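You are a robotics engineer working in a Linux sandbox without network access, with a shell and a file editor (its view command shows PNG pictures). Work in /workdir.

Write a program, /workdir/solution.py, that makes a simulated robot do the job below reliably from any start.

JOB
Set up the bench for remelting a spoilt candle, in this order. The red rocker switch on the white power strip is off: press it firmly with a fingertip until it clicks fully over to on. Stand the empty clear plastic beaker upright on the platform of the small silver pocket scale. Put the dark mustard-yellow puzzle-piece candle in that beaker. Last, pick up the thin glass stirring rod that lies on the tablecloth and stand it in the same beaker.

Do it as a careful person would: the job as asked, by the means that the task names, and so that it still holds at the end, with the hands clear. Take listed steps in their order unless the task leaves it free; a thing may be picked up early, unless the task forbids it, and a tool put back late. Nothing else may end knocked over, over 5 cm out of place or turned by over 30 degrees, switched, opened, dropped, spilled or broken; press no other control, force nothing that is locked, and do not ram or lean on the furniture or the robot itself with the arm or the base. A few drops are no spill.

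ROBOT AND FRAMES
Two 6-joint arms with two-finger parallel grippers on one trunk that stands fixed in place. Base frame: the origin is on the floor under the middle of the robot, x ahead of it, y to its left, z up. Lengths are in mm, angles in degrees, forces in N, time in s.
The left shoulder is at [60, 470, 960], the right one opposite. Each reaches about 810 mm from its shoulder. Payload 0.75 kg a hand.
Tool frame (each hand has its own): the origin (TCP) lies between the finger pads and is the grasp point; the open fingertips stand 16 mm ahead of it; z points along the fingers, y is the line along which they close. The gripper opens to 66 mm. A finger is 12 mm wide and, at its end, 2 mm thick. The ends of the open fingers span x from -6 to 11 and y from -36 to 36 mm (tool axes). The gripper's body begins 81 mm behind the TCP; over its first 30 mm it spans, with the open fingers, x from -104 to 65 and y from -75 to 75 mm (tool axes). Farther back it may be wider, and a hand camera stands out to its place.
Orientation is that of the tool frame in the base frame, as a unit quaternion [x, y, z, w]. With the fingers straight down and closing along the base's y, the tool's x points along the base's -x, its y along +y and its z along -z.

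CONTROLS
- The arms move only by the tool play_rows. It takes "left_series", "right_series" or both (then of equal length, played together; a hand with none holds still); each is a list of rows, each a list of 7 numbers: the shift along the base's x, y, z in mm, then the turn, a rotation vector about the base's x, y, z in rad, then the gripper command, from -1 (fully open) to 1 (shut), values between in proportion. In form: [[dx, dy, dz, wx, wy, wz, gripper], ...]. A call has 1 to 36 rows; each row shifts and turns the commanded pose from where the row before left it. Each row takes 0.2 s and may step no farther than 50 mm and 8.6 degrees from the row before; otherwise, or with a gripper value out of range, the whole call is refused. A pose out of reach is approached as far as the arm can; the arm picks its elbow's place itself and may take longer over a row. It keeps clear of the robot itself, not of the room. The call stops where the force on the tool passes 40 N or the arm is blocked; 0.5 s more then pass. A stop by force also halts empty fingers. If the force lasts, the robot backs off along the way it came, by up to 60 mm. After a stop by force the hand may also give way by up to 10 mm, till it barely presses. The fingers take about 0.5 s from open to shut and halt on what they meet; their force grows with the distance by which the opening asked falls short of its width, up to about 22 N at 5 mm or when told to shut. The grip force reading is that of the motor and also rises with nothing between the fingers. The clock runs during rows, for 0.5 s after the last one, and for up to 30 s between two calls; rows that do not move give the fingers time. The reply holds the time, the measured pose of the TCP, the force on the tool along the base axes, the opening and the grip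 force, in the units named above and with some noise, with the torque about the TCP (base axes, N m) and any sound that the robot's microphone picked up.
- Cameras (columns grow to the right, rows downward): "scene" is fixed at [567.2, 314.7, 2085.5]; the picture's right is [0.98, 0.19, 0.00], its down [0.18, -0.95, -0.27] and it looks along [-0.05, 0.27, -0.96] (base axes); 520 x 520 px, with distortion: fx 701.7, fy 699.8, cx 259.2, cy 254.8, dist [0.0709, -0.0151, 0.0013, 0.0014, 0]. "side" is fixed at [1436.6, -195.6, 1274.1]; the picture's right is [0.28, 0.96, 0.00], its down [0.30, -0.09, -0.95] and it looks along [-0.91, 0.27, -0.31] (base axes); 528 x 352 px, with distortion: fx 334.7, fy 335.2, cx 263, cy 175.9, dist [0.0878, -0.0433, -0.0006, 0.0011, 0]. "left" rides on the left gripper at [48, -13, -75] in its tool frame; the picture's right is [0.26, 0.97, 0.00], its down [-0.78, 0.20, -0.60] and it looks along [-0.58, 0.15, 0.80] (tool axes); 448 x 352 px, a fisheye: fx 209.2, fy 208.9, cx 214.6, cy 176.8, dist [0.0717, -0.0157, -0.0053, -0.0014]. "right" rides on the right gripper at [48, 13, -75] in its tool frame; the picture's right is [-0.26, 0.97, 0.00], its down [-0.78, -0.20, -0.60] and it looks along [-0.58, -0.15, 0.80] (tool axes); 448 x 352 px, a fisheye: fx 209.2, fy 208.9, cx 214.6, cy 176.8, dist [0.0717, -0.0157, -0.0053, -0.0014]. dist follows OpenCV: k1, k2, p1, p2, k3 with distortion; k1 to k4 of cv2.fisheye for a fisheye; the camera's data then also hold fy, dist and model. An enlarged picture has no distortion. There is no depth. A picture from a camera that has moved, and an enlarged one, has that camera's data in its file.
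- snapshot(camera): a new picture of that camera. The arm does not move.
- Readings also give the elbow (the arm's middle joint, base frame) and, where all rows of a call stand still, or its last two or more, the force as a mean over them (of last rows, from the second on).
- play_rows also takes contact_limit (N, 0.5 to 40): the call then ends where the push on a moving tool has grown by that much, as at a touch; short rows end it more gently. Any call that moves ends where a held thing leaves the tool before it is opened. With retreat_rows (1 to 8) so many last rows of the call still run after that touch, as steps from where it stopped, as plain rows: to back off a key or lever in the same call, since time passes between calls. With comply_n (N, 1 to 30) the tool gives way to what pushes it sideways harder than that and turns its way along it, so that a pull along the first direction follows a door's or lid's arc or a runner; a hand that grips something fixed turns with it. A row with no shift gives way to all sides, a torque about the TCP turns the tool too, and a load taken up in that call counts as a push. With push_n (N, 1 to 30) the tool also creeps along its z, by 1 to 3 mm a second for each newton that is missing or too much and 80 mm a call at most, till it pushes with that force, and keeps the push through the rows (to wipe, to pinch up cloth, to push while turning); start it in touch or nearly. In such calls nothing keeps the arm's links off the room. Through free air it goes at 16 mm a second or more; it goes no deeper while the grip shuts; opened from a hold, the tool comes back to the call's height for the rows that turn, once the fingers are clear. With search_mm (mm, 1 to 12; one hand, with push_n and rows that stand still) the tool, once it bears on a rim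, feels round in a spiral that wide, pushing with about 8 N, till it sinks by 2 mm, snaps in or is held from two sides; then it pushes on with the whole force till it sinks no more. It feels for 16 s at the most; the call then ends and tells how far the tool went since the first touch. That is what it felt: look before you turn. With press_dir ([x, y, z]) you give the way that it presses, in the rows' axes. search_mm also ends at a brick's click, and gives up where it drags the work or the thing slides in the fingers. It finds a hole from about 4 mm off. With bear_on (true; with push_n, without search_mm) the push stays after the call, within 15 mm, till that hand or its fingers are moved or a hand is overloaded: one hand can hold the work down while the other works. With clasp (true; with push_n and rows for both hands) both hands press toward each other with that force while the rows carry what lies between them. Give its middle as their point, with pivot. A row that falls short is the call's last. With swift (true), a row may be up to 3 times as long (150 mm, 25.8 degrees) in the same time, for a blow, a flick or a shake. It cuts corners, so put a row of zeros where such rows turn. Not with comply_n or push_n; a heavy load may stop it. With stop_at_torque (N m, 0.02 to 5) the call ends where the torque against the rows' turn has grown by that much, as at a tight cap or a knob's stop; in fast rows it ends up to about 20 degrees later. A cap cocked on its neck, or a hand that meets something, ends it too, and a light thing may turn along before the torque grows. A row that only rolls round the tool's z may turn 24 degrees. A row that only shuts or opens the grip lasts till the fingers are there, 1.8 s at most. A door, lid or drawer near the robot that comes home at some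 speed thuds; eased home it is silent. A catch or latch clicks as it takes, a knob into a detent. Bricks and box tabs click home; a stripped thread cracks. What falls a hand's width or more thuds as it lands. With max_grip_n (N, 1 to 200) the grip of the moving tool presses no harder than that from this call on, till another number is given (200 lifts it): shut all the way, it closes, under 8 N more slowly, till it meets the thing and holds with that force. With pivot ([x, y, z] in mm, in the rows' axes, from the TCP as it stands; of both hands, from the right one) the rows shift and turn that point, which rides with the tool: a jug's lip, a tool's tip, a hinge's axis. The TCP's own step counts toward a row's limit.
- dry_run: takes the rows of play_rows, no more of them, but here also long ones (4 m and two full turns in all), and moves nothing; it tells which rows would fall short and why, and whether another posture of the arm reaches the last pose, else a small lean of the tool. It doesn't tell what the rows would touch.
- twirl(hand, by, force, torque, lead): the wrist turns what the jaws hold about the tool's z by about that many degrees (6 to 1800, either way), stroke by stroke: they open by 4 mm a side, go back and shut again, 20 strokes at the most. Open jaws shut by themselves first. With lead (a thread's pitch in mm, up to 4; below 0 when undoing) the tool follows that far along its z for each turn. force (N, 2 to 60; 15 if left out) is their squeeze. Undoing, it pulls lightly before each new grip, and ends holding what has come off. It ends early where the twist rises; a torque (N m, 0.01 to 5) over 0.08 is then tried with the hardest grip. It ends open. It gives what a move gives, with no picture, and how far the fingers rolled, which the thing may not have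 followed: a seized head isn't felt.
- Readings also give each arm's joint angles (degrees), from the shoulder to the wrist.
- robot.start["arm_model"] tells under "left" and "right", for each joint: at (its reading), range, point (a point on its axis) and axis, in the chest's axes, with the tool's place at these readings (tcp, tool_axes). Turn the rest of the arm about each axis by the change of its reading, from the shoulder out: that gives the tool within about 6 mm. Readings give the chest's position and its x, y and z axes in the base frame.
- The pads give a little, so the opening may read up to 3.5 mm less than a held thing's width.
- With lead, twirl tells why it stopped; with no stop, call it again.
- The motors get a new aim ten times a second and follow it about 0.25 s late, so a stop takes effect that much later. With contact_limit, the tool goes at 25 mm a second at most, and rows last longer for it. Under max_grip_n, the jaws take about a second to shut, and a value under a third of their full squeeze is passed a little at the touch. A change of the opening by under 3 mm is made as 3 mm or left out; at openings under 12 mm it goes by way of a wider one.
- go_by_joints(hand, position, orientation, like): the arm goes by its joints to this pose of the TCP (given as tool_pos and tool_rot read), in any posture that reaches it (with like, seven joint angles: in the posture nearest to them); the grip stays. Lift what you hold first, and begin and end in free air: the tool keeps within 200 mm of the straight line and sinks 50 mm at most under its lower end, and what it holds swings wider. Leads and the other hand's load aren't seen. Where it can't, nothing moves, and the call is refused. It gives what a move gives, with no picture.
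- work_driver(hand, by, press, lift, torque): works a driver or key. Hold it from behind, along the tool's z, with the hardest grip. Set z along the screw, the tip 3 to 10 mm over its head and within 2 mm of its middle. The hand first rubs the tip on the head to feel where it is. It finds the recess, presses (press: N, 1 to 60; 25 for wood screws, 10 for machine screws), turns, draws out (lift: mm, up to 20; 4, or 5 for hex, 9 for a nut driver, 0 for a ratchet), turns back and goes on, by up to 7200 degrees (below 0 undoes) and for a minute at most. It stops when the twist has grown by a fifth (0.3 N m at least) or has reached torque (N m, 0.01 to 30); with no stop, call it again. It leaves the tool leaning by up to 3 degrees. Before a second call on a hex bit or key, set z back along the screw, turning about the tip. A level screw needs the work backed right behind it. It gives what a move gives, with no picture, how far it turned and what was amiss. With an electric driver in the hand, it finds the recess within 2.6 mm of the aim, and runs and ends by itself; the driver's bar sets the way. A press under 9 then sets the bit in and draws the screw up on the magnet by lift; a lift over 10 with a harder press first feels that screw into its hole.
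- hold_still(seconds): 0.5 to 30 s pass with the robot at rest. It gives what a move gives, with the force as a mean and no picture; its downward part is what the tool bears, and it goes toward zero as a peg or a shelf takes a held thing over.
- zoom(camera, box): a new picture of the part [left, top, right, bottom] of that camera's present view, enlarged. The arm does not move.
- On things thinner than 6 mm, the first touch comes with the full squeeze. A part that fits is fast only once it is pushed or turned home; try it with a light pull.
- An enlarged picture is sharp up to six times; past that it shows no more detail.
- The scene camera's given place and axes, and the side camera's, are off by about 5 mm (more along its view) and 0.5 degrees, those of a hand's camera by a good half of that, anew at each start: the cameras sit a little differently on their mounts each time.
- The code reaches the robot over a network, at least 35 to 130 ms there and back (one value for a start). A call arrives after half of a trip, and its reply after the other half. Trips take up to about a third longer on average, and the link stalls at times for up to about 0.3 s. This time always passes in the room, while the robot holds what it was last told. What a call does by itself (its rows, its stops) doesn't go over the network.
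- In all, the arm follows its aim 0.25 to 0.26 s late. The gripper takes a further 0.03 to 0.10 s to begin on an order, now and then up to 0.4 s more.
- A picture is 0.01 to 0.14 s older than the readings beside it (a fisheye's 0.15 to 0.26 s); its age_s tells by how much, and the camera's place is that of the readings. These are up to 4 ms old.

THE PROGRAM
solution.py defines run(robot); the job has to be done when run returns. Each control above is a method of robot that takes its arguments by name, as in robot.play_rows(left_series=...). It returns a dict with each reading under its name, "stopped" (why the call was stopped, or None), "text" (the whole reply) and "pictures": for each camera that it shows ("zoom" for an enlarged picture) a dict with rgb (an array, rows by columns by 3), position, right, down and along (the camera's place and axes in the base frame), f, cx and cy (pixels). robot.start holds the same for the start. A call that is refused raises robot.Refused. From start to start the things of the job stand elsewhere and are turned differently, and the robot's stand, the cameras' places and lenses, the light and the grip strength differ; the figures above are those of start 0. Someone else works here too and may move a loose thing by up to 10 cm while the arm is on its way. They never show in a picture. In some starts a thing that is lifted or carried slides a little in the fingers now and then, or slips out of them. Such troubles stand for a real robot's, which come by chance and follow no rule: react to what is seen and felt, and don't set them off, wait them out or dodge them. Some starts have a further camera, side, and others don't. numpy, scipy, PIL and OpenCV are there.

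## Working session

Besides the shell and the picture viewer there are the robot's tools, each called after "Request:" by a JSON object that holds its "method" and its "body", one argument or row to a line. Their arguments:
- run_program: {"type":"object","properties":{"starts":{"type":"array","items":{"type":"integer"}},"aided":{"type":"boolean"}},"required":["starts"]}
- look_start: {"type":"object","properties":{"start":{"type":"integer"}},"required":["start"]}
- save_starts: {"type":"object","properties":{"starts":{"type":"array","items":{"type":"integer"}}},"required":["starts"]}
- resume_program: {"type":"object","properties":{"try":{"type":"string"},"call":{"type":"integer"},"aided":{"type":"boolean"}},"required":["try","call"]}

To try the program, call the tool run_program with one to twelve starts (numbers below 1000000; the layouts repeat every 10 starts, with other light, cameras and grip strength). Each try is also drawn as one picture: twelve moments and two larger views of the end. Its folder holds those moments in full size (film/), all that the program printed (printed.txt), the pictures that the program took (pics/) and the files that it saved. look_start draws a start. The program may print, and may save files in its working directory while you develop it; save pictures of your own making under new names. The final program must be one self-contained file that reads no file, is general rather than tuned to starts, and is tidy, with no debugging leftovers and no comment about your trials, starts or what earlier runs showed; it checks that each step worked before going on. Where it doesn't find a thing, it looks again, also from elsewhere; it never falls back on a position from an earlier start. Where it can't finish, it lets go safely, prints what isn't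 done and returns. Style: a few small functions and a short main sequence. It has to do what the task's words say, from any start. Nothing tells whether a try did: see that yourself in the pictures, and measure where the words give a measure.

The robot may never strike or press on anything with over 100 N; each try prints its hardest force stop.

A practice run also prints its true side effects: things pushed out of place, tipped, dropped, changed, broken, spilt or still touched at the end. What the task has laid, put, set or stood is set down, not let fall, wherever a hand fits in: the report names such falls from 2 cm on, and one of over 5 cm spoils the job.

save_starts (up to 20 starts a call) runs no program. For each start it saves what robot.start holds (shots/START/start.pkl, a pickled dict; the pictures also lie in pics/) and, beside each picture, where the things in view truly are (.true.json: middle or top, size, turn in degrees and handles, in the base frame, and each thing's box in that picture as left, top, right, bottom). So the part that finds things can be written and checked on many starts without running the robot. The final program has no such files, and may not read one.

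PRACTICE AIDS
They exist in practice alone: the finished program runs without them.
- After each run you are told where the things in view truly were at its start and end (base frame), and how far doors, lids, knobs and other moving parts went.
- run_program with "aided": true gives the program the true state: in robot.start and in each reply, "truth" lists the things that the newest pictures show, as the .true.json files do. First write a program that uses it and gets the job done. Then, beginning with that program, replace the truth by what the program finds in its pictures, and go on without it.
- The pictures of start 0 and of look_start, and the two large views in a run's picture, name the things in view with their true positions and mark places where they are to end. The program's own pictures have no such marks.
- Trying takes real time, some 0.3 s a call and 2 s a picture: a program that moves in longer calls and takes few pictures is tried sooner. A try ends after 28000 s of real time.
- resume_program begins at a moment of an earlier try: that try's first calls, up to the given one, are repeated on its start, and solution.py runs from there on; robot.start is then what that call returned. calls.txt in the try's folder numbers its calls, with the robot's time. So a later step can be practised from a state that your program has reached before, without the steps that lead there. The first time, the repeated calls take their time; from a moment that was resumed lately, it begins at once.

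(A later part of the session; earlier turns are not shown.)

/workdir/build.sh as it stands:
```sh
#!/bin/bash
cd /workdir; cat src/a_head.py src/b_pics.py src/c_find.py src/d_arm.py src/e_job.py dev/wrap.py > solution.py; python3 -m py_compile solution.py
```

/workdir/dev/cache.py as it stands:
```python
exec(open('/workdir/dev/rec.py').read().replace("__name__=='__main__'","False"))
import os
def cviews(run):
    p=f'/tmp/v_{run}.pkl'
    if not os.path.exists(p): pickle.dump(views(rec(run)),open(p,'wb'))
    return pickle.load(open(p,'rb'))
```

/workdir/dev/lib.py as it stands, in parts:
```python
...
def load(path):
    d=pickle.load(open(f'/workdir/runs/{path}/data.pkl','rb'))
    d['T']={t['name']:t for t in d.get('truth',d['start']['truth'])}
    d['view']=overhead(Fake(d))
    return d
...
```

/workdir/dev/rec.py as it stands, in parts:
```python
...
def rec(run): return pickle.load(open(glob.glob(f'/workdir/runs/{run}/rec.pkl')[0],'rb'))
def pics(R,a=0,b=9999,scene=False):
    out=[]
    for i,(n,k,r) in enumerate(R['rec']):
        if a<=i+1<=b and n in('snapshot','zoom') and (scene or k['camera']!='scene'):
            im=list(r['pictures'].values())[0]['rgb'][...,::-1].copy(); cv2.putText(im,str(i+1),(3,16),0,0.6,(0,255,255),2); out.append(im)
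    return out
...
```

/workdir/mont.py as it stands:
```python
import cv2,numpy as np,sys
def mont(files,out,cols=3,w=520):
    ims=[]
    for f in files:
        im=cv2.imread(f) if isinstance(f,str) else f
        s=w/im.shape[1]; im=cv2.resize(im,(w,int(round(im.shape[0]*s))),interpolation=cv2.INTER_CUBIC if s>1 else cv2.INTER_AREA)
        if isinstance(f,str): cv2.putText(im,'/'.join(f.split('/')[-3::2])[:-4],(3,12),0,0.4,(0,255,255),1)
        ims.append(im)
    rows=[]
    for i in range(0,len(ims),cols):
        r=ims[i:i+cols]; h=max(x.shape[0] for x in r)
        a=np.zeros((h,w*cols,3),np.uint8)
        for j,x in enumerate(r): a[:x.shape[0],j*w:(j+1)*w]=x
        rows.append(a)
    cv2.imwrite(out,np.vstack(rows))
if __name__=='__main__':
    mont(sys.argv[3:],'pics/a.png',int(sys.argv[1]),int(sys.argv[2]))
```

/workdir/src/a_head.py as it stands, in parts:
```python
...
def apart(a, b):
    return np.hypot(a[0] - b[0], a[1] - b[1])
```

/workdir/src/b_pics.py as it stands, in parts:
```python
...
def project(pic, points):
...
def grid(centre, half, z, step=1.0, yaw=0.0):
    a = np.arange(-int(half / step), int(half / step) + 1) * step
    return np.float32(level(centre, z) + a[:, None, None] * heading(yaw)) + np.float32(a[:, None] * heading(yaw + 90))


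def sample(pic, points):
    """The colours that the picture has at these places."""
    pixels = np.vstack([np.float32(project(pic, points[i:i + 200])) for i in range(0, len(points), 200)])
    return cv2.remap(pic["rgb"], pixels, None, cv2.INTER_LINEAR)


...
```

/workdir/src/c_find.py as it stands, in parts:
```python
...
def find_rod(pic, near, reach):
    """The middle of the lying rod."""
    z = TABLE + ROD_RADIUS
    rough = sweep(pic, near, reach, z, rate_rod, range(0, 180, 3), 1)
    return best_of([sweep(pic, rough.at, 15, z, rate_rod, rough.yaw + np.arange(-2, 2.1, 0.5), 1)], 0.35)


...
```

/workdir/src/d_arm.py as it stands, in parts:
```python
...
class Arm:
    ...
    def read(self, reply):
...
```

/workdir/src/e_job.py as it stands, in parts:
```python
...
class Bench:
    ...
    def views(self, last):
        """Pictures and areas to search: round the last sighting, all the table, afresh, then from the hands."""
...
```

Request:
{"method": "run_program", "body": {
  "starts": [80,83,87,81,86,89],
  "aided": true
}}

```text
start 80: the program ran to its end; ended at 79 s after 160 calls; force stops 0; side effects: none; picture: runs/022_start80/film.png
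truly, at the start (base frame, mm): power strip switch middle [464.0, 836.0, 790.0], turned to -12.0 degrees (shut -12.0, open 12.0); plastic beaker middle [734.0, 498.0, 805.0], turned -144.0 degrees; scale platform top [625.0, 653.0, 777.0], turned -45.0 degrees; puzzle piece candle middle [616.0, 418.0, 782.0], turned 100.0 degrees; glass stirring rod middle [491.0, 463.0, 762.0], turned -45.0 degrees; wax beaker top [734.0, 498.0, 764.0], turned -144.0 degrees
truly, at the end (base frame, mm): power strip switch middle [464.0, 836.0, 790.0], turned to -12.0 degrees (shut -12.0, open 12.0); plastic beaker middle [734.0, 498.0, 805.0], turned -144.0 degrees; scale platform top [625.0, 653.0, 777.0], turned -45.0 degrees; puzzle piece candle middle [616.0, 418.0, 782.0], turned 100.0 degrees; glass stirring rod middle [491.0, 463.0, 762.0], turned -45.0 degrees; wax beaker top [734.0, 498.0, 764.0], turned -144.0 degrees
truly, parts that move: power strip switch turns from -12 (shut) to 12 (open) degrees: -12 at the start, -12 to -12 on the way, -12 at the end; tare key slides from 0 (shut) to 2 (open) mm: -0 at the start, -0 to -0 on the way, -0 at the end; scale power key slides from 0 (shut) to 2 (open) mm: -0 at the start, -0 to -0 on the way, -0 at the end
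the switch is not to be seen
the switch is not to be seen
the switch is not to be seen
the switch is not to be seen
the switch is not to be seen
the switch is not to be seen
Not done: switch on the power strip; stand the beaker on the scale; put the candle in the beaker; stand the rod in the beaker

start 83: the program ran to its end; ended at 241 s after 222 calls; force stops 0; side effects: none; picture: runs/022_start83/film.png
truly, at the start (base frame, mm): power strip switch middle [519.0, 263.0, 790.0], turned to -12.0 degrees (shut -12.0, open 12.0); plastic beaker middle [474.0, -96.0, 805.0], turned -159.0 degrees; scale platform top [504.0, 20.0, 777.0], turned -90.0 degrees; puzzle piece candle middle [454.0, -178.0, 782.0], turned 109.0 degrees; glass stirring rod middle [275.0, -20.0, 762.0], turned -90.0 degrees; wax beaker top [474.0, -96.0, 764.0], turned -159.0 degrees; scale power key middle [440.0, 34.0, 775.0], slid to -0.0 (shut 0.0, open 2.0); tare key middle [440.0, 6.0, 775.0], slid to -0.0 (shut 0.0, open 2.0); pocket scale middle [480.0, 20.0, 768.0], turned -90.0 degrees; hot plate cord middle [538.0, 207.0, 749.0]; power strip middle [563.0, 263.0, 774.0], turned -90.0 degrees; hot plate plug middle [600.0, 263.0, 790.0], turned -90.0 degrees; empty tealight tin middle [663.0, 302.0, 847.0], turned -74.0 degrees; empty tealight tin middle [653.0, 322.0, 840.0], turned -91.0 degrees; empty tealight tin middle [675.0, 306.0, 868.0], turned -93.0 degrees; empty tealight tin middle [650.0, 346.0, 855.0], turned -90.0 degrees
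truly, at the end (base frame, mm): power strip switch middle [519.0, 263.0, 790.0], turned to 12.0 degrees (shut -12.0, open 12.0); plastic beaker middle [507.0, 20.0, 822.0], turned 179.0 degrees; scale platform top [504.0, 20.0, 777.0], turned -90.0 degrees; puzzle piece candle middle [504.0, 15.0, 803.0], turned -131.0 degrees; glass stirring rod middle [520.0, 34.0, 849.0], turned -49.0 degrees; wax beaker top [507.0, 20.0, 781.0], turned 179.0 degrees
truly, parts that move: power strip switch turns from -12 (shut) to 12 (open) degrees: -12 at the start, -12 to 12 on the way, 12 at the end; scale power key slides from 0 (shut) to 2 (open) mm: -0 at the start, -0 to -0 on the way, -0 at the end; tare key slides from 0 (shut) to 2 (open) mm: -0 at the start, -0 to -0 on the way, -0 at the end; heat dial turns from 0 (shut) to 180 (open) degrees: 0 at the start, 0 to 0 on the way, 0 at the end
hook: candle laid flat
Done.

start 87: the program ran to its end; ended at 254 s after 241 calls; force stops 0; side effects: none; picture: runs/022_start87/film.png
truly, at the start (base frame, mm): power strip switch middle [519.0, 313.0, 790.0], turned to -12.0 degrees (shut -12.0, open 12.0); plastic beaker middle [430.0, -68.0, 805.0], turned 41.0 degrees; scale platform top [504.0, 70.0, 777.0], turned -90.0 degrees; puzzle piece candle middle [413.0, 121.0, 782.0], turned 175.0 degrees; glass stirring rod middle [275.0, 30.0, 762.0], turned -90.0 degrees; wax beaker top [430.0, -68.0, 764.0], turned 41.0 degrees; tare key middle [440.0, 56.0, 775.0], slid to -0.0 (shut 0.0, open 2.0); scale power key middle [440.0, 84.0, 775.0], slid to -0.0 (shut 0.0, open 2.0); pocket scale middle [480.0, 70.0, 768.0], turned -90.0 degrees; hot plate cord middle [538.0, 257.0, 749.0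]; power strip middle [563.0, 313.0, 774.0], turned -90.0 degrees; hot plate plug middle [600.0, 313.0, 790.0], turned -90.0 degrees; empty tealight tin middle [663.0, 352.0, 847.0], turned -74.0 degrees; empty tealight tin middle [675.0, 356.0, 868.0], turned -93.0 degrees; empty tealight tin middle [653.0, 372.0, 840.0], turned -91.0 degrees; empty tealight tin middle [650.0, 396.0, 855.0], turned -90.0 degrees
truly, at the end (base frame, mm): power strip switch middle [519.0, 312.0, 790.0], turned to 12.0 degrees (shut -12.0, open 12.0); plastic beaker middle [508.0, 70.0, 822.0], turned 68.0 degrees; scale platform top [504.0, 70.0, 777.0], turned -90.0 degrees; puzzle piece candle middle [507.0, 79.0, 803.0], turned -147.0 degrees; glass stirring rod middle [526.0, 66.0, 849.0], turned -122.0 degrees; wax beaker top [508.0, 70.0, 781.0], turned 68.0 degrees
truly, parts that move: power strip switch turns from -12 (shut) to 12 (open) degrees: -12 at the start, -12 to 12 on the way, 12 at the end; tare key slides from 0 (shut) to 2 (open) mm: -0 at the start, -0 to -0 on the way, -0 at the end; scale power key slides from 0 (shut) to 2 (open) mm: -0 at the start, -0 to -0 on the way, -0 at the end; heat dial turns from 0 (shut) to 180 (open) degrees: 0 at the start, 0 to 0 on the way, 0 at the end
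hook: candle laid flat
the candle is no longer seen where it was
Done.

start 81: the program ran to its end; ended at 375 s after 347 calls; force stops 1, the hardest at 40 N; side effects: none; picture: runs/022_start81/film.png
truly, at the start (base frame, mm): power strip switch middle [519.0, 263.0, 790.0], turned to -12.0 degrees (shut -12.0, open 12.0); plastic beaker middle [398.0, -105.0, 805.0], turned -35.0 degrees; scale platform top [504.0, 20.0, 777.0], turned -90.0 degrees; puzzle piece candle middle [312.0, -108.0, 782.0], turned 60.0 degrees; glass stirring rod middle [275.0, -20.0, 762.0], turned -90.0 degrees; wax beaker top [398.0, -105.0, 764.0], turned -35.0 degrees; tare key middle [440.0, 6.0, 775.0], slid to -0.0 (shut 0.0, open 2.0); scale power key middle [440.0, 34.0, 775.0], slid to -0.0 (shut 0.0, open 2.0); pocket scale middle [480.0, 20.0, 768.0], turned -90.0 degrees; paper tissue middle [573.0, -187.0, 762.0], its own corners [[595.0, -142.0, 760.0], [591.0, -141.0, 761.0], [590.0, -141.0, 761.0], [594.0, -143.0, 762.0]], 29% lying open; paper tissue middle [574.0, -202.0, 765.0], its own corners [[588.0, -154.0, 762.0], [584.0, -154.0, 762.0], [584.0, -154.0, 763.0], [588.0, -155.0, 764.0]], 28% lying open; paper tissue middle [581.0, -214.0, 767.0], its own corners [[585.0, -164.0, 766.0], [581.0, -164.0, 766.0], [581.0, -164.0, 767.0], [585.0, -165.0, 767.0]], 29% lying open; hot plate cord middle [538.0, 207.0, 749.0]; power strip middle [563.0, 263.0, 774.0], turned -90.0 degrees; hot plate plug middle [600.0, 263.0, 790.0], turned -90.0 degrees; wicked tealight tin middle [675.0, -168.0, 770.0], turned 126.0 degrees
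truly, at the end (base frame, mm): power strip switch middle [519.0, 262.0, 790.0], turned to 12.0 degrees (shut -12.0, open 12.0); plastic beaker middle [505.0, 17.0, 822.0], turned 64.0 degrees; scale platform top [504.0, 20.0, 777.0], turned -90.0 degrees; puzzle piece candle middle [505.0, 11.0, 803.0], turned 137.0 degrees; glass stirring rod middle [516.0, 42.0, 857.0], turned -180.0 degrees; wax beaker top [505.0, 17.0, 781.0], turned 64.0 degrees
truly, parts that move: power strip switch turns from -12 (shut) to 12 (open) degrees: -12 at the start, -12 to 12 on the way, 12 at the end; tare key slides from 0 (shut) to 2 (open) mm: -0 at the start, -0 to -0 on the way, -0 at the end; scale power key slides from 0 (shut) to 2 (open) mm: -0 at the start, -0 to -0 on the way, -0 at the end; heat dial turns from 0 (shut) to 180 (open) degrees: 0 at the start, 0 to 0 on the way, 0 at the end
the beaker had to be brought within better reach
the candle had to be brought within better reach
the rod had to be brought within better reach
the fingers missed the rod
Done.

start 86: the program ran to its end; ended at 343 s after 339 calls; force stops 0; side effects: none; picture: runs/022_start86/film.png
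truly, at the start (base frame, mm): power strip switch middle [569.0, 413.0, 790.0], turned to -12.0 degrees (shut -12.0, open 12.0); plastic beaker middle [429.0, 30.0, 805.0], turned -148.0 degrees; scale platform top [554.0, 170.0, 777.0], turned -90.0 degrees; puzzle piece candle middle [407.0, -51.0, 782.0], turned -165.0 degrees; glass stirring rod middle [325.0, 130.0, 762.0], turned -90.0 degrees; wax beaker top [429.0, 30.0, 764.0], turned -148.0 degrees; tare key middle [490.0, 156.0, 775.0], slid to -0.0 (shut 0.0, open 2.0); scale power key middle [490.0, 184.0, 775.0], slid to -0.0 (shut 0.0, open 2.0); pocket scale middle [530.0, 170.0, 768.0], turned -90.0 degrees; hot plate cord middle [588.0, 357.0, 749.0]; power strip middle [613.0, 413.0, 774.0], turned -90.0 degrees; paper tissue middle [623.0, -37.0, 762.0], its own corners [[645.0, 8.0, 760.0], [641.0, 9.0, 761.0], [640.0, 9.0, 761.0], [644.0, 7.0, 762.0]], 29% lying open; paper tissue middle [624.0, -52.0, 765.0], its own corners [[638.0, -4.0, 762.0], [634.0, -3.0, 762.0], [634.0, -4.0, 763.0], [638.0, -5.0, 764.0]], 28% lying open; hot plate plug middle [650.0, 413.0, 790.0], turned -90.0 degrees; paper tissue middle [631.0, -63.0, 767.0], its own corners [[635.0, -14.0, 766.0], [631.0, -14.0, 766.0], [631.0, -14.0, 767.0], [635.0, -14.0, 767.0]], 29% lying open
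truly, at the end (base frame, mm): power strip switch middle [569.0, 413.0, 790.0], turned to 12.0 degrees (shut -12.0, open 12.0); plastic beaker middle [556.0, 173.0, 822.0], turned -153.0 degrees; scale platform top [554.0, 170.0, 777.0], turned -90.0 degrees; puzzle piece candle middle [562.0, 172.0, 803.0], turned 147.0 degrees; glass stirring rod middle [559.0, 153.0, 850.0], turned -12.0 degrees; wax beaker top [556.0, 173.0, 781.0], turned -153.0 degrees
truly, parts that move: power strip switch turns from -12 (shut) to 12 (open) degrees: -12 at the start, -12 to 12 on the way, 12 at the end; tare key slides from 0 (shut) to 2 (open) mm: -0 at the start, -0 to -0 on the way, -0 at the end; scale power key slides from 0 (shut) to 2 (open) mm: -0 at the start, -0 to -0 on the way, -0 at the end; heat dial turns from 0 (shut) to 180 (open) degrees: 0 at the start, 0 to 0 on the way, 0 at the end
the beaker had to be brought within better reach
the beaker is no longer seen where it was
the candle had to be brought within better reach
the rod had to be brought within better reach
Done.

start 89: the program ran to its end; ended at 159 s after 196 calls; force stops 0; side effects: none; picture: runs/022_start89/film.png
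truly, at the start (base frame, mm): power strip switch middle [569.0, 413.0, 790.0], turned to -12.0 degrees (shut -12.0, open 12.0); plastic beaker middle [451.0, -29.0, 805.0], turned -170.0 degrees; scale platform top [554.0, 170.0, 777.0], turned -90.0 degrees; puzzle piece candle middle [379.0, 196.0, 782.0], turned -137.0 degrees; glass stirring rod middle [325.0, 130.0, 762.0], turned -90.0 degrees; wax beaker top [451.0, -29.0, 764.0], turned -170.0 degrees; tare key middle [490.0, 156.0, 775.0], slid to -0.0 (shut 0.0, open 2.0); scale power key middle [490.0, 184.0, 775.0], slid to -0.0 (shut 0.0, open 2.0); pocket scale middle [530.0, 170.0, 768.0], turned -90.0 degrees; hot plate cord middle [588.0, 357.0, 749.0]; paper tissue middle [623.0, -37.0, 762.0], its own corners [[645.0, 8.0, 760.0], [641.0, 9.0, 761.0], [640.0, 9.0, 761.0], [644.0, 7.0, 762.0]], 29% lying open; paper tissue middle [624.0, -52.0, 765.0], its own corners [[638.0, -4.0, 762.0], [634.0, -3.0, 762.0], [634.0, -4.0, 763.0], [638.0, -5.0, 764.0]], 28% lying open; power strip middle [613.0, 413.0, 774.0], turned -90.0 degrees; paper tissue middle [631.0, -63.0, 767.0], its own corners [[635.0, -14.0, 766.0], [631.0, -14.0, 766.0], [631.0, -14.0, 767.0], [635.0, -14.0, 767.0]], 29% lying open; hot plate plug middle [650.0, 413.0, 790.0], turned -90.0 degrees
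truly, at the end (base frame, mm): power strip switch middle [569.0, 413.0, 790.0], turned to -12.0 degrees (shut -12.0, open 12.0); plastic beaker middle [451.0, -29.0, 805.0], turned -170.0 degrees; scale platform top [554.0, 170.0, 777.0], turned -90.0 degrees; puzzle piece candle middle [379.0, 196.0, 782.0], turned -137.0 degrees; glass stirring rod middle [325.0, 130.0, 762.0], turned -90.0 degrees; wax beaker top [451.0, -29.0, 764.0], turned -170.0 degrees
truly, parts that move: power strip switch turns from -12 (shut) to 12 (open) degrees: -12 at the start, -12 to -12 on the way, -12 at the end; tare key slides from 0 (shut) to 2 (open) mm: -0 at the start, -0 to -0 on the way, -0 at the end; scale power key slides from 0 (shut) to 2 (open) mm: -0 at the start, -0 to -0 on the way, -0 at the end; heat dial turns from 0 (shut) to 180 (open) degrees: 0 at the start, 0 to 0 on the way, 0 at the end
the left camera doesn't make out the fingers and the cloth
the left camera doesn't make out the fingers and the cloth
the left camera doesn't make out the fingers and the cloth
the left camera doesn't make out the fingers and the cloth
the left camera doesn't make out the fingers and the cloth
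the left camera doesn't make out the fingers and the cloth
Not done: switch on the power strip; stand the beaker on the scale; put the candle in the beaker; stand the rod in the beaker
```

```bash
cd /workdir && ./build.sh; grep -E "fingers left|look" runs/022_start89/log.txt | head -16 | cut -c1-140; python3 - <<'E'
exec(open('/workdir/dev/cache.py').read())
V=views(rec('022_start80'))[:1]; v=V[0][1]; T=V[0][2]
at=np.array(T['power strip switch']['centre'],float)
ims=[np.uint8(np.clip(cv2.resize(v['rgb'],(520,520),interpolation=cv2.INTER_AREA)[...,::-1]*200,0,255)), np.uint8(np.clip(sample(v,grid(at,60,792,0.25))[...,::-1]*200,0,255))]
rgb=sample(v,grid(at,30,792)); red,green,blue=np.moveaxis(rgb,2,0); m=red>1.5*green
np.set_printoptions(precision=2)
print(m.sum(),np.percentile(rgb[m],[10,50,90],axis=0),np.percentile((red/green)[m],[10,50,90]),np.percentile((red/blue)[m],[10,50,90]))
R=rec('022_start89'); P=pics(R,0,40)
ims+=P[:6]
mont(ims,'/workdir/pics/a.png',4,340)
E
```

```text
fingers left [-8.7 -3.3 44.6] 8.16
  look #16 sure=True jump [-10.    4.5  11.9] [-3.1  1.9  5.2] tip [522.3 341.6 955.5] q [15.6, 28.7, 0.0, 68.1, 0.3, 83.6, -0.1]
fingers left [-2.8  0.3 27.2] 0.42
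  look #20 sure=True jump [ 1.  -3.4 -0. ] [0.1 0.2 0.1] tip [540.8 355.9 941.8] q [14.4, 30.7, 0.0, 67.2, -2.9, 81.2, 21.1]
fingers left [-4.2  0.2 27. ] 0.42
  look #24 sure=True jump [-0.2  5.2 -0.1] [-0.1 -0.1 -0. ] tip [527.6 317.3 942.2] q [19.9, 31.2, 0.0, 66.4, -2.8, 82.2, -28.8]
fingers left [-3.4  0.4 27.2] 0.44
  look #28 sure=True jump [ 0.2 -2.5 -0.6] [-0.   0.1 -0. ] tip [545.9 388.5 938.3] q [10.9, 31.0, 0.0, 67.4, -2.7, 81.1, -3.6]
fingers left [-4.  -0.1 27.7] 0.24
  look #32 sure=True jump [-1.9  0.7  1.2] [ 0.  -0.2  0. ] tip [514.7 280.7 942.8] q [24.2, 31.8, 0.0, 65.3, -3.2, 83.0, -3.6]
fingers left [-2.4  0.4 27.1] 0.39
  look #36 sure=True jump [ 1.9 -6.1 -0.8] [0.2 0.1 0. ] tip [536.7 326.  936.1] q [17.8, 31.7, 0.0, 66.6, -3.6, 81.1, 46.5]
fingers left [-3.4  0.1 27.4] 0.31
  look #51 sure=True jump [-0.2  5.6  0.2] [-0.2  0.1 -0.1] tip [537.4 350.7 948.9] q [15.5, 31.0, 0.0, 65.4, -2.9, 83.5, -4.4]
fingers left [-3.4  0.5 27.2] 0.23
  look #55 sure=True jump [-0.1 -2.8  0.2] [0.  0.1 0. ] tip [542.  354.5 942.3] q [14.7, 31.0, 0.0, 66.6, -3.2, 81.4, 21.6]
471 [[0.3  0.13 0.12]
 [0.66 0.19 0.16]
 [0.78 0.25 0.23]] [1.95 3.07 4.23] [2.11 3.43 5.57]
```

View /workdir/pics/a.png

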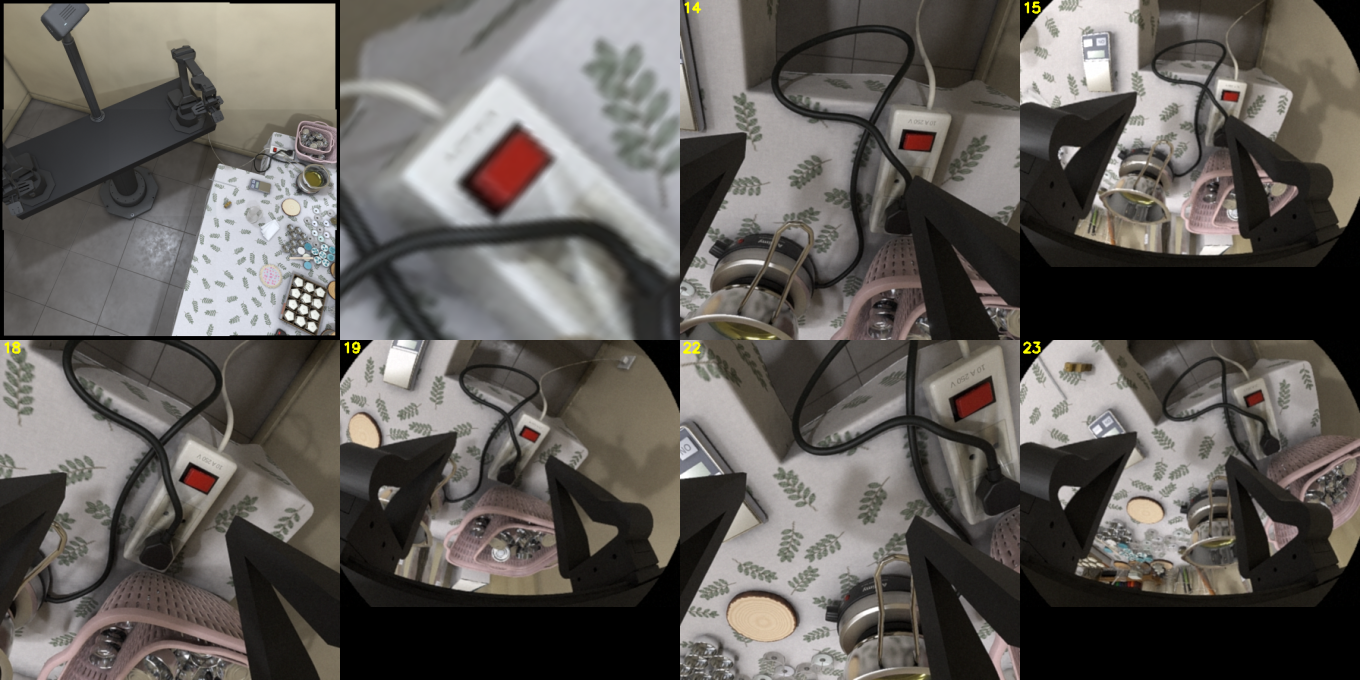

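Request:
{"method": "save_starts", "body": {
  "starts": [100,101,102,103,104,105,106,107,108,109,110,120,130,140,150,160,115,125,111,117]
}}

```text
shots/100: start.pkl, pics/000_scene.true.json, pics/000_right.true.json, pics/000_left.true.json, pics/000_side.true.json
shots/101: start.pkl, pics/000_scene.true.json, pics/000_right.true.json, pics/000_left.true.json, pics/000_side.true.json
shots/102: start.pkl, pics/000_scene.true.json, pics/000_right.true.json, pics/000_left.true.json, pics/000_side.true.json
shots/103: start.pkl, pics/000_scene.true.json, pics/000_right.true.json, pics/000_left.true.json, pics/000_side.true.json
shots/104: start.pkl, pics/000_scene.true.json, pics/000_right.true.json, pics/000_left.true.json, pics/000_side.true.json
shots/105: start.pkl, pics/000_scene.true.json, pics/000_right.true.json, pics/000_left.true.json, pics/000_side.true.json
shots/106: start.pkl, pics/000_scene.true.json, pics/000_right.true.json, pics/000_left.true.json, pics/000_side.true.json
shots/107: start.pkl, pics/000_scene.true.json, pics/000_right.true.json, pics/000_left.true.json, pics/000_side.true.json
shots/108: start.pkl, pics/000_scene.true.json, pics/000_right.true.json, pics/000_left.true.json, pics/000_side.true.json
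shots/109: start.pkl, pics/000_scene.true.json, pics/000_right.true.json, pics/000_left.true.json, pics/000_side.true.json
shots/110: start.pkl, pics/000_scene.true.json, pics/000_right.true.json, pics/000_left.true.json, pics/000_side.true.json
shots/120: start.pkl, pics/000_scene.true.json, pics/000_right.true.json, pics/000_left.true.json, pics/000_side.true.json
shots/130: start.pkl, pics/000_scene.true.json, pics/000_right.true.json, pics/000_left.true.json, pics/000_side.true.json
shots/140: start.pkl, pics/000_scene.true.json, pics/000_right.true.json, pics/000_left.true.json, pics/000_side.true.json
shots/150: start.pkl, pics/000_scene.true.json, pics/000_right.true.json, pics/000_left.true.json, pics/000_side.true.json
shots/160: start.pkl, pics/000_scene.true.json, pics/000_right.true.json, pics/000_left.true.json, pics/000_side.true.json
shots/115: start.pkl, pics/000_scene.true.json, pics/000_right.true.json, pics/000_left.true.json, pics/000_side.true.json
shots/125: start.pkl, pics/000_scene.true.json, pics/000_right.true.json, pics/000_left.true.json, pics/000_side.true.json
shots/111: start.pkl, pics/000_scene.true.json, pics/000_right.true.json, pics/000_left.true.json, pics/000_side.true.json
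shots/117: start.pkl, pics/000_scene.true.json, pics/000_right.true.json, pics/000_left.true.json, pics/000_side.true.json
```

```bash
cd /workdir && for f in runs/0{16,18,19,20,21,22}_*/log.txt; do for s in left right; do grep "^fingers $s" $f | tail -1 | sed 's/fingers //'; done; done | awk '{printf "%s | ", $0} NR%5==0{print ""}'; echo; cat dev/lib.py | head -40
```

```text
left [ 3.   1.8 17.5] 1.72 | left [ 3.7 -1.9 17.1] 0.57 | right [ 0.6 -2.1 15.7] 0.32 | left [ 2.4  1.  19.1] 0.12 | right [ 3.6 -0.9 18.1] 1.04 | 
left [ 1.9  0.1 19. ] 1.06 | right [ 1.  -1.  17.5] 0.27 | left [ 5.4 -1.9 14.1] 0.0 | right [ 1.7  3.1 19. ] 1.25 | left [-2.1  2.  19. ] 0.44 | 
left [ 3.9  2.  17.2] 0.71 | left [ 2.5  1.5 21.1] 0.1 | left [ 2.3  3.3 16.9] 0.06 | right [ 7.8 -1.8 21.3] 22.69 | left [ 3.6 -4.2 14.6] 0.69 | 
left [ 4.8 -0.5 21.7] 0.06 | left [ 3.   2.5 15.8] 0.42 | right [ 0.4  0.3 13.9] 0.56 | left [ 3.1 -1.3 14.8] 0.36 | right [-1.2 -1.5 22.2] 0.46 | 
left [ 4.  -0.5 19.4] 0.63 | left [ 3.6 -0.5 21.8] 0.47 | left [ 4.6  0.8 17.6] 0.47 | left [ 3.1 -1.5 20.5] 0.4 | right [ 3.9 -1.  16.3] 0.31 | 
left [ 5.7  3.5 16. ] 1.11 | right [ 1.7  0.  16. ] 0.34 | left [-2.3 -1.1 18.1] 0.46 | left [ 3.1  0.2 20.3] 0.81 | left [ 3.1  0.8 14.8] 0.64 | 
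left [ 4.5  0.9 17.9] 0.32 | left [ 3.1  0.2 20.3] 0.73 | left [-1.6  2.3 19.4] 0.37 | right [ 1.5  2.8 17.6] 0.23 | left [ 3.1 -2.  19.4] 0.01 | 
right [ 1.7  0.4 18.6] 0.33 | left [ 1.7 -0.1 18.3] 0.67 | right [ 2.5 -0.  17.5] 0.22 | left [ 6.8  5.  15.4] 0.71 | left [ 3.  -2.  19.4] 0.08 | 
right [ 1.7  0.3 18.6] 0.09 | left [ 1.5 -0.5 18.4] 0.84 | right [ 2.1 -0.2 17.4] 0.4 | left [ 5.  -0.4 15.5] 0.32 | left [ 4.7 -3.6 15.9] 0.71 | 
right [9.4 1.5 9.3] 0.06 | left [ 3.9 -0.9 16.9] 0.1 | left [ 1.5 -2.2 20.1] 0.61 | left [-0.   4.2 18.7] 0.93 | right [-2.5 -1.2 17.7] 0.7 | 
left [ 4.9  4.9 16.3] 0.28 | right [-1.1 -2.2 17.9] 0.96 | left [ 3.6 -0.5 19. ] 0.79 | right [ 2.1 -0.8 20.4] 0.06 | left [ 2.5 -0.3 14.5] 0.4 | 
left [-2.7  0.5 27.5] 0.32 | 
import pickle,sys,time
sys.path.insert(0,'/workdir')
from mont import mont
exec(''.join(open(f'/workdir/src/{n}.py').read() for n in('a_head','b_pics','c_find')))
np.set_printoptions(precision=1,suppress=True,linewidth=170)
ALL=[]
class Fake:
    def __init__(s,d): s.d=d; s.k=0
    def snapshot(s,camera): return {'pictures':{'scene':s.d['scene']}}
    def zoom(s,camera,box): s.k+=1; return {'pictures':{'zoom':s.d['tiles'][(s.k-1)%len(s.d['tiles'])]}}
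def load(path):
    d=pickle.load(open(f'/workdir/runs/{path}/data.pkl','rb'))
    d['T']={t['name']:t for t in d.get('truth',d['start']['truth'])}
    d['view']=overhead(Fake(d))
    return d
def show(rgb): return np.clip(rgb[...,::-1]*210,0,255).astype(np.uint8).copy()
def top(pic,c,h,z,n=200,yaw=0): return show(sample(pic,grid(c,h,z,h/n,yaw))[::-1,::-1])
```

```bash
cd /workdir && cat > t45.py <<'E'
exec(open('/workdir/dev/cache.py').read())
ims=[]
for d in sorted(glob.glob('shots/*'),key=lambda d:int(d.split('/')[1])):
    s=pickle.load(open(d+'/start.pkl','rb')); pic=s['pictures']['scene']; n=int(d.split('/')[1])
    import json
    T=json.load(open(d+'/pics/000_scene.true.json')); T=T if isinstance(T,list) else T.get('things',T)
    P={t['name']:np.array(t.get('centre',t.get('top')),float) for t in T if t['name'] in('power strip switch','plastic beaker','scale platform','puzzle piece candle','glass stirring rod')}
    c=pic['position']+pic['along']*(760-pic['position'][2])/pic['along'][2]
    px=project(pic,np.array(list(P.values()))); h,w=pic['rgb'].shape[:2]
    print(n,len(P),(w,h),round(pic['f']),'cam',np.round(pic['position']).astype(int),'ctr',np.round(c[:2]).astype(int),'far',round(max(apart(p,c) for p in P.values())),'margin',round(min(px.min(),(np.array([w,h])-px).min())),'mm/px',round(np.linalg.norm(P['scale platform']-pic['position'])/pic['f'],1))
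    if n>=100: ims.append(pic['rgb'][...,::-1].copy())
mont(ims,'pics/a.png',5,270)
E
python3 t45.py
```

```text
0 5 (520, 520) 702 cam [ 567  315 2086] ctr [497 683] far 301 margin 120 mm/px 1.9
1 5 (520, 520) 515 cam [ 634   19 1702] ctr [283 132] far 270 margin 139 mm/px 1.8
2 5 (520, 520) 550 cam [ 566   78 1725] ctr [301  96] far 274 margin 138 mm/px 1.7
3 5 (520, 520) 538 cam [ 458   71 1758] ctr [352 110] far 306 margin 128 mm/px 1.8
4 5 (520, 520) 496 cam [ 538   33 1746] ctr [323  92] far 278 margin 147 mm/px 2.0
5 5 (520, 520) 608 cam [ 233  544 1838] ctr [540   9] far 406 margin 105 mm/px 1.9
6 5 (520, 520) 427 cam [ 285  247 1773] ctr [452 164] far 275 margin 141 mm/px 2.4
7 5 (520, 520) 572 cam [ 484  134 1745] ctr [290 117] far 301 margin 121 mm/px 1.7
8 5 (520, 520) 486 cam [ 588   75 1721] ctr [308 150] far 269 margin 150 mm/px 1.9
9 5 (520, 520) 474 cam [ 245   83 1773] ctr [455 190] far 251 margin 163 mm/px 2.2
10 5 (520, 520) 702 cam [ 739  254 2054] ctr [449 703] far 351 margin 100 mm/px 1.9
11 5 (520, 520) 598 cam [ 639  142 1697] ctr [221  53] far 365 margin 63 mm/px 1.6
12 5 (520, 520) 568 cam [ 514  114 1736] ctr [317  43] far 299 margin 108 mm/px 1.7
13 5 (520, 520) 607 cam [ 620  125 1717] ctr [270  59] far 322 margin 89 mm/px 1.6
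14 5 (520, 520) 702 cam [ 469  112 2107] ctr [333  46] far 285 margin 127 mm/px 1.9
15 5 (520, 520) 558 cam [ 583   68 1768] ctr [473 238] far 304 margin 110 mm/px 1.8
16 5 (520, 520) 444 cam [ 520  321 1759] ctr [342 160] far 340 margin 110 mm/px 2.2
17 5 (520, 520) 454 cam [ 584   32 1718] ctr [306 151] far 268 margin 148 mm/px 2.1
18 5 (520, 520) 555 cam [ 612  241 1702] ctr [264  55] far 363 margin 67 mm/px 1.7
19 5 (520, 520) 418 cam [ 484  331 1770] ctr [369 125] far 351 margin 115 mm/px 2.4
100 5 (520, 520) 702 cam [ 707 -126 2015] ctr [445 772] far 398 margin 107 mm/px 2.1
101 5 (520, 520) 569 cam [ 391   89 1758] ctr [320  75] far 274 margin 129 mm/px 1.7
102 5 (520, 520) 568 cam [ 664    9 1689] ctr [318 145] far 303 margin 131 mm/px 1.6
103 5 (520, 520) 702 cam [ 709  325 2024] ctr [286  31] far 329 margin 99 mm/px 1.9
104 5 (520, 520) 461 cam [ 510    4 1751] ctr [332  98] far 280 margin 149 mm/px 2.1
105 5 (520, 520) 477 cam [ 736  130 1724] ctr [353 224] far 327 margin 133 mm/px 2.0
106 5 (520, 520) 493 cam [ 667  165 1731] ctr [364 242] far 296 margin 120 mm/px 2.0
107 5 (520, 520) 485 cam [ 501  313 1715] ctr [298  42] far 350 margin 87 mm/px 2.0
108 5 (520, 520) 543 cam [ 602  256 1703] ctr [268  52] far 362 margin 69 mm/px 1.7
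109 5 (520, 520) 542 cam [ 414  315 1778] ctr [420 145] far 307 margin 122 mm/px 1.9
110 5 (520, 520) 591 cam [ 498  452 1874] ctr [521 645] far 259 margin 134 mm/px 1.9
111 5 (520, 520) 593 cam [ 634  114 1702] ctr [218  79] far 353 margin 79 mm/px 1.6
115 5 (520, 520) 423 cam [ 512  301 1772] ctr [396 120] far 340 margin 118 mm/px 2.4
117 5 (520, 520) 640 cam [ 618  259 1696] ctr [344 100] far 276 margin 94 mm/px 1.5
120 5 (520, 520) 702 cam [ 739 -116 2008] ctr [424 763] far 408 margin 105 mm/px 2.1
125 5 (520, 520) 413 cam [ 690   71 1738] ctr [360 196] far 301 margin 143 mm/px 2.4
130 5 (520, 520) 561 cam [ 345  564 1875] ctr [575 611] far 251 margin 135 mm/px 2.0
140 5 (520, 520) 702 cam [ 746  240 2053] ctr [449 706] far 353 margin 100 mm/px 1.9
150 5 (520, 520) 702 cam [ 653   34 2065] ctr [482 755] far 362 margin 104 mm/px 2.0
160 5 (520, 520) 702 cam [ 356  633 2012] ctr [564 584] far 271 margin 131 mm/px 1.8
```

View /workdir/pics/a.png

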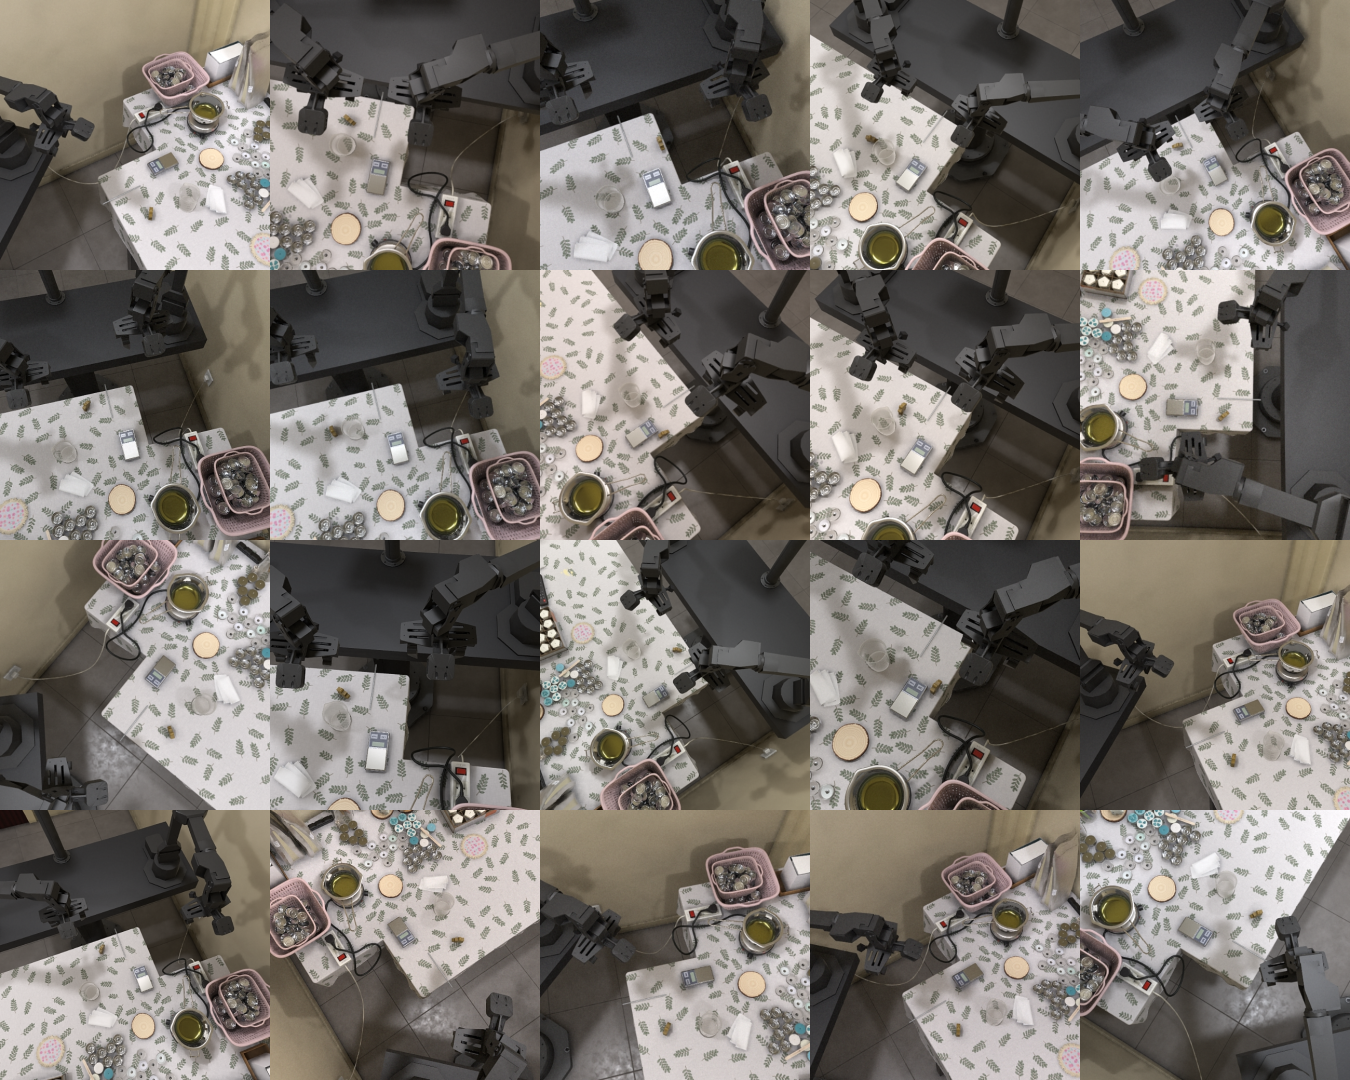

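```bash
cd /workdir && python3 - <<'E'
exec(open('/workdir/dev/cache.py').read())
R=rec('022_start80'); p=R['start']['pictures']['scene']; print({k:v for k,v in p.items() if k!='rgb'}); z=R['rec'][[i for i,r in enumerate(R['rec']) if r[0]=='zoom'][0]]; print(z[1],z[2]['pictures']['zoom']['rgb'].shape,z[2]['pictures']['zoom']['f'])
v,T=cviews('022_start80')[0][1:]
c=np.array([580,580,760.]); print('mm/px',np.linalg.norm(c-p['position'])/p['f'], v['position']+v['along']*(760-v['position'][2])/v['along'][2])
for f in (find_switch,find_scale,find_beaker,find_candle,find_line): print(f(v,c,450))
print(find_rod(v,np.array([491,463,762.]),45))
cv2.imwrite('pics/a.png',top(v,c,400,760,500))
E
```

```text
{'position': array([ 903.6,  -83. , 2341.6]), 'right': array([0.5, 0.9, 0. ]), 'down': array([ 0.8, -0.4, -0.4]), 'along': array([-0.4,  0.2, -0.9]), 'f': 454.8, 'cx': 259.2, 'cy': 254.8, 'fy': 453.6, 'dist': array([ 0.1, -0. ,  0. ,  0. ,  0. ]), 'model': 'radial', 'age_s': 0.109}
{'camera': 'scene', 'box': [0, 0, 187, 187]} (520, 520, 3) 1286.0
mm/px 3.83730464822254 [267.4 241.3 760. ]
Thing(at=array([464. , 835.5, 793. ]), yaw=np.float64(45.0), score=np.float64(0.6912758969925241), fallen=False)
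Thing(at=array([627.4, 656.3, 777. ], dtype=float32), yaw=np.int64(226), score=np.float64(0.912738561630249), fallen=False)
Thing(at=array([738., 502., 760.], dtype=float32), yaw=0, score=np.float32(0.30333576), fallen=False)
Thing(at=array([620.1, 416.3, 760. ]), yaw=np.int64(102), score=np.float32(0.9101957), fallen=False)
Thing(at=array([493.7, 459.8, 762.5], dtype=float32), yaw=45, score=np.float64(0.624462366104126), fallen=False)
Thing(at=array([493.8, 461.6, 762.5], dtype=float32), yaw=np.float64(45.0), score=np.float64(0.899941086769104), fallen=False)
```

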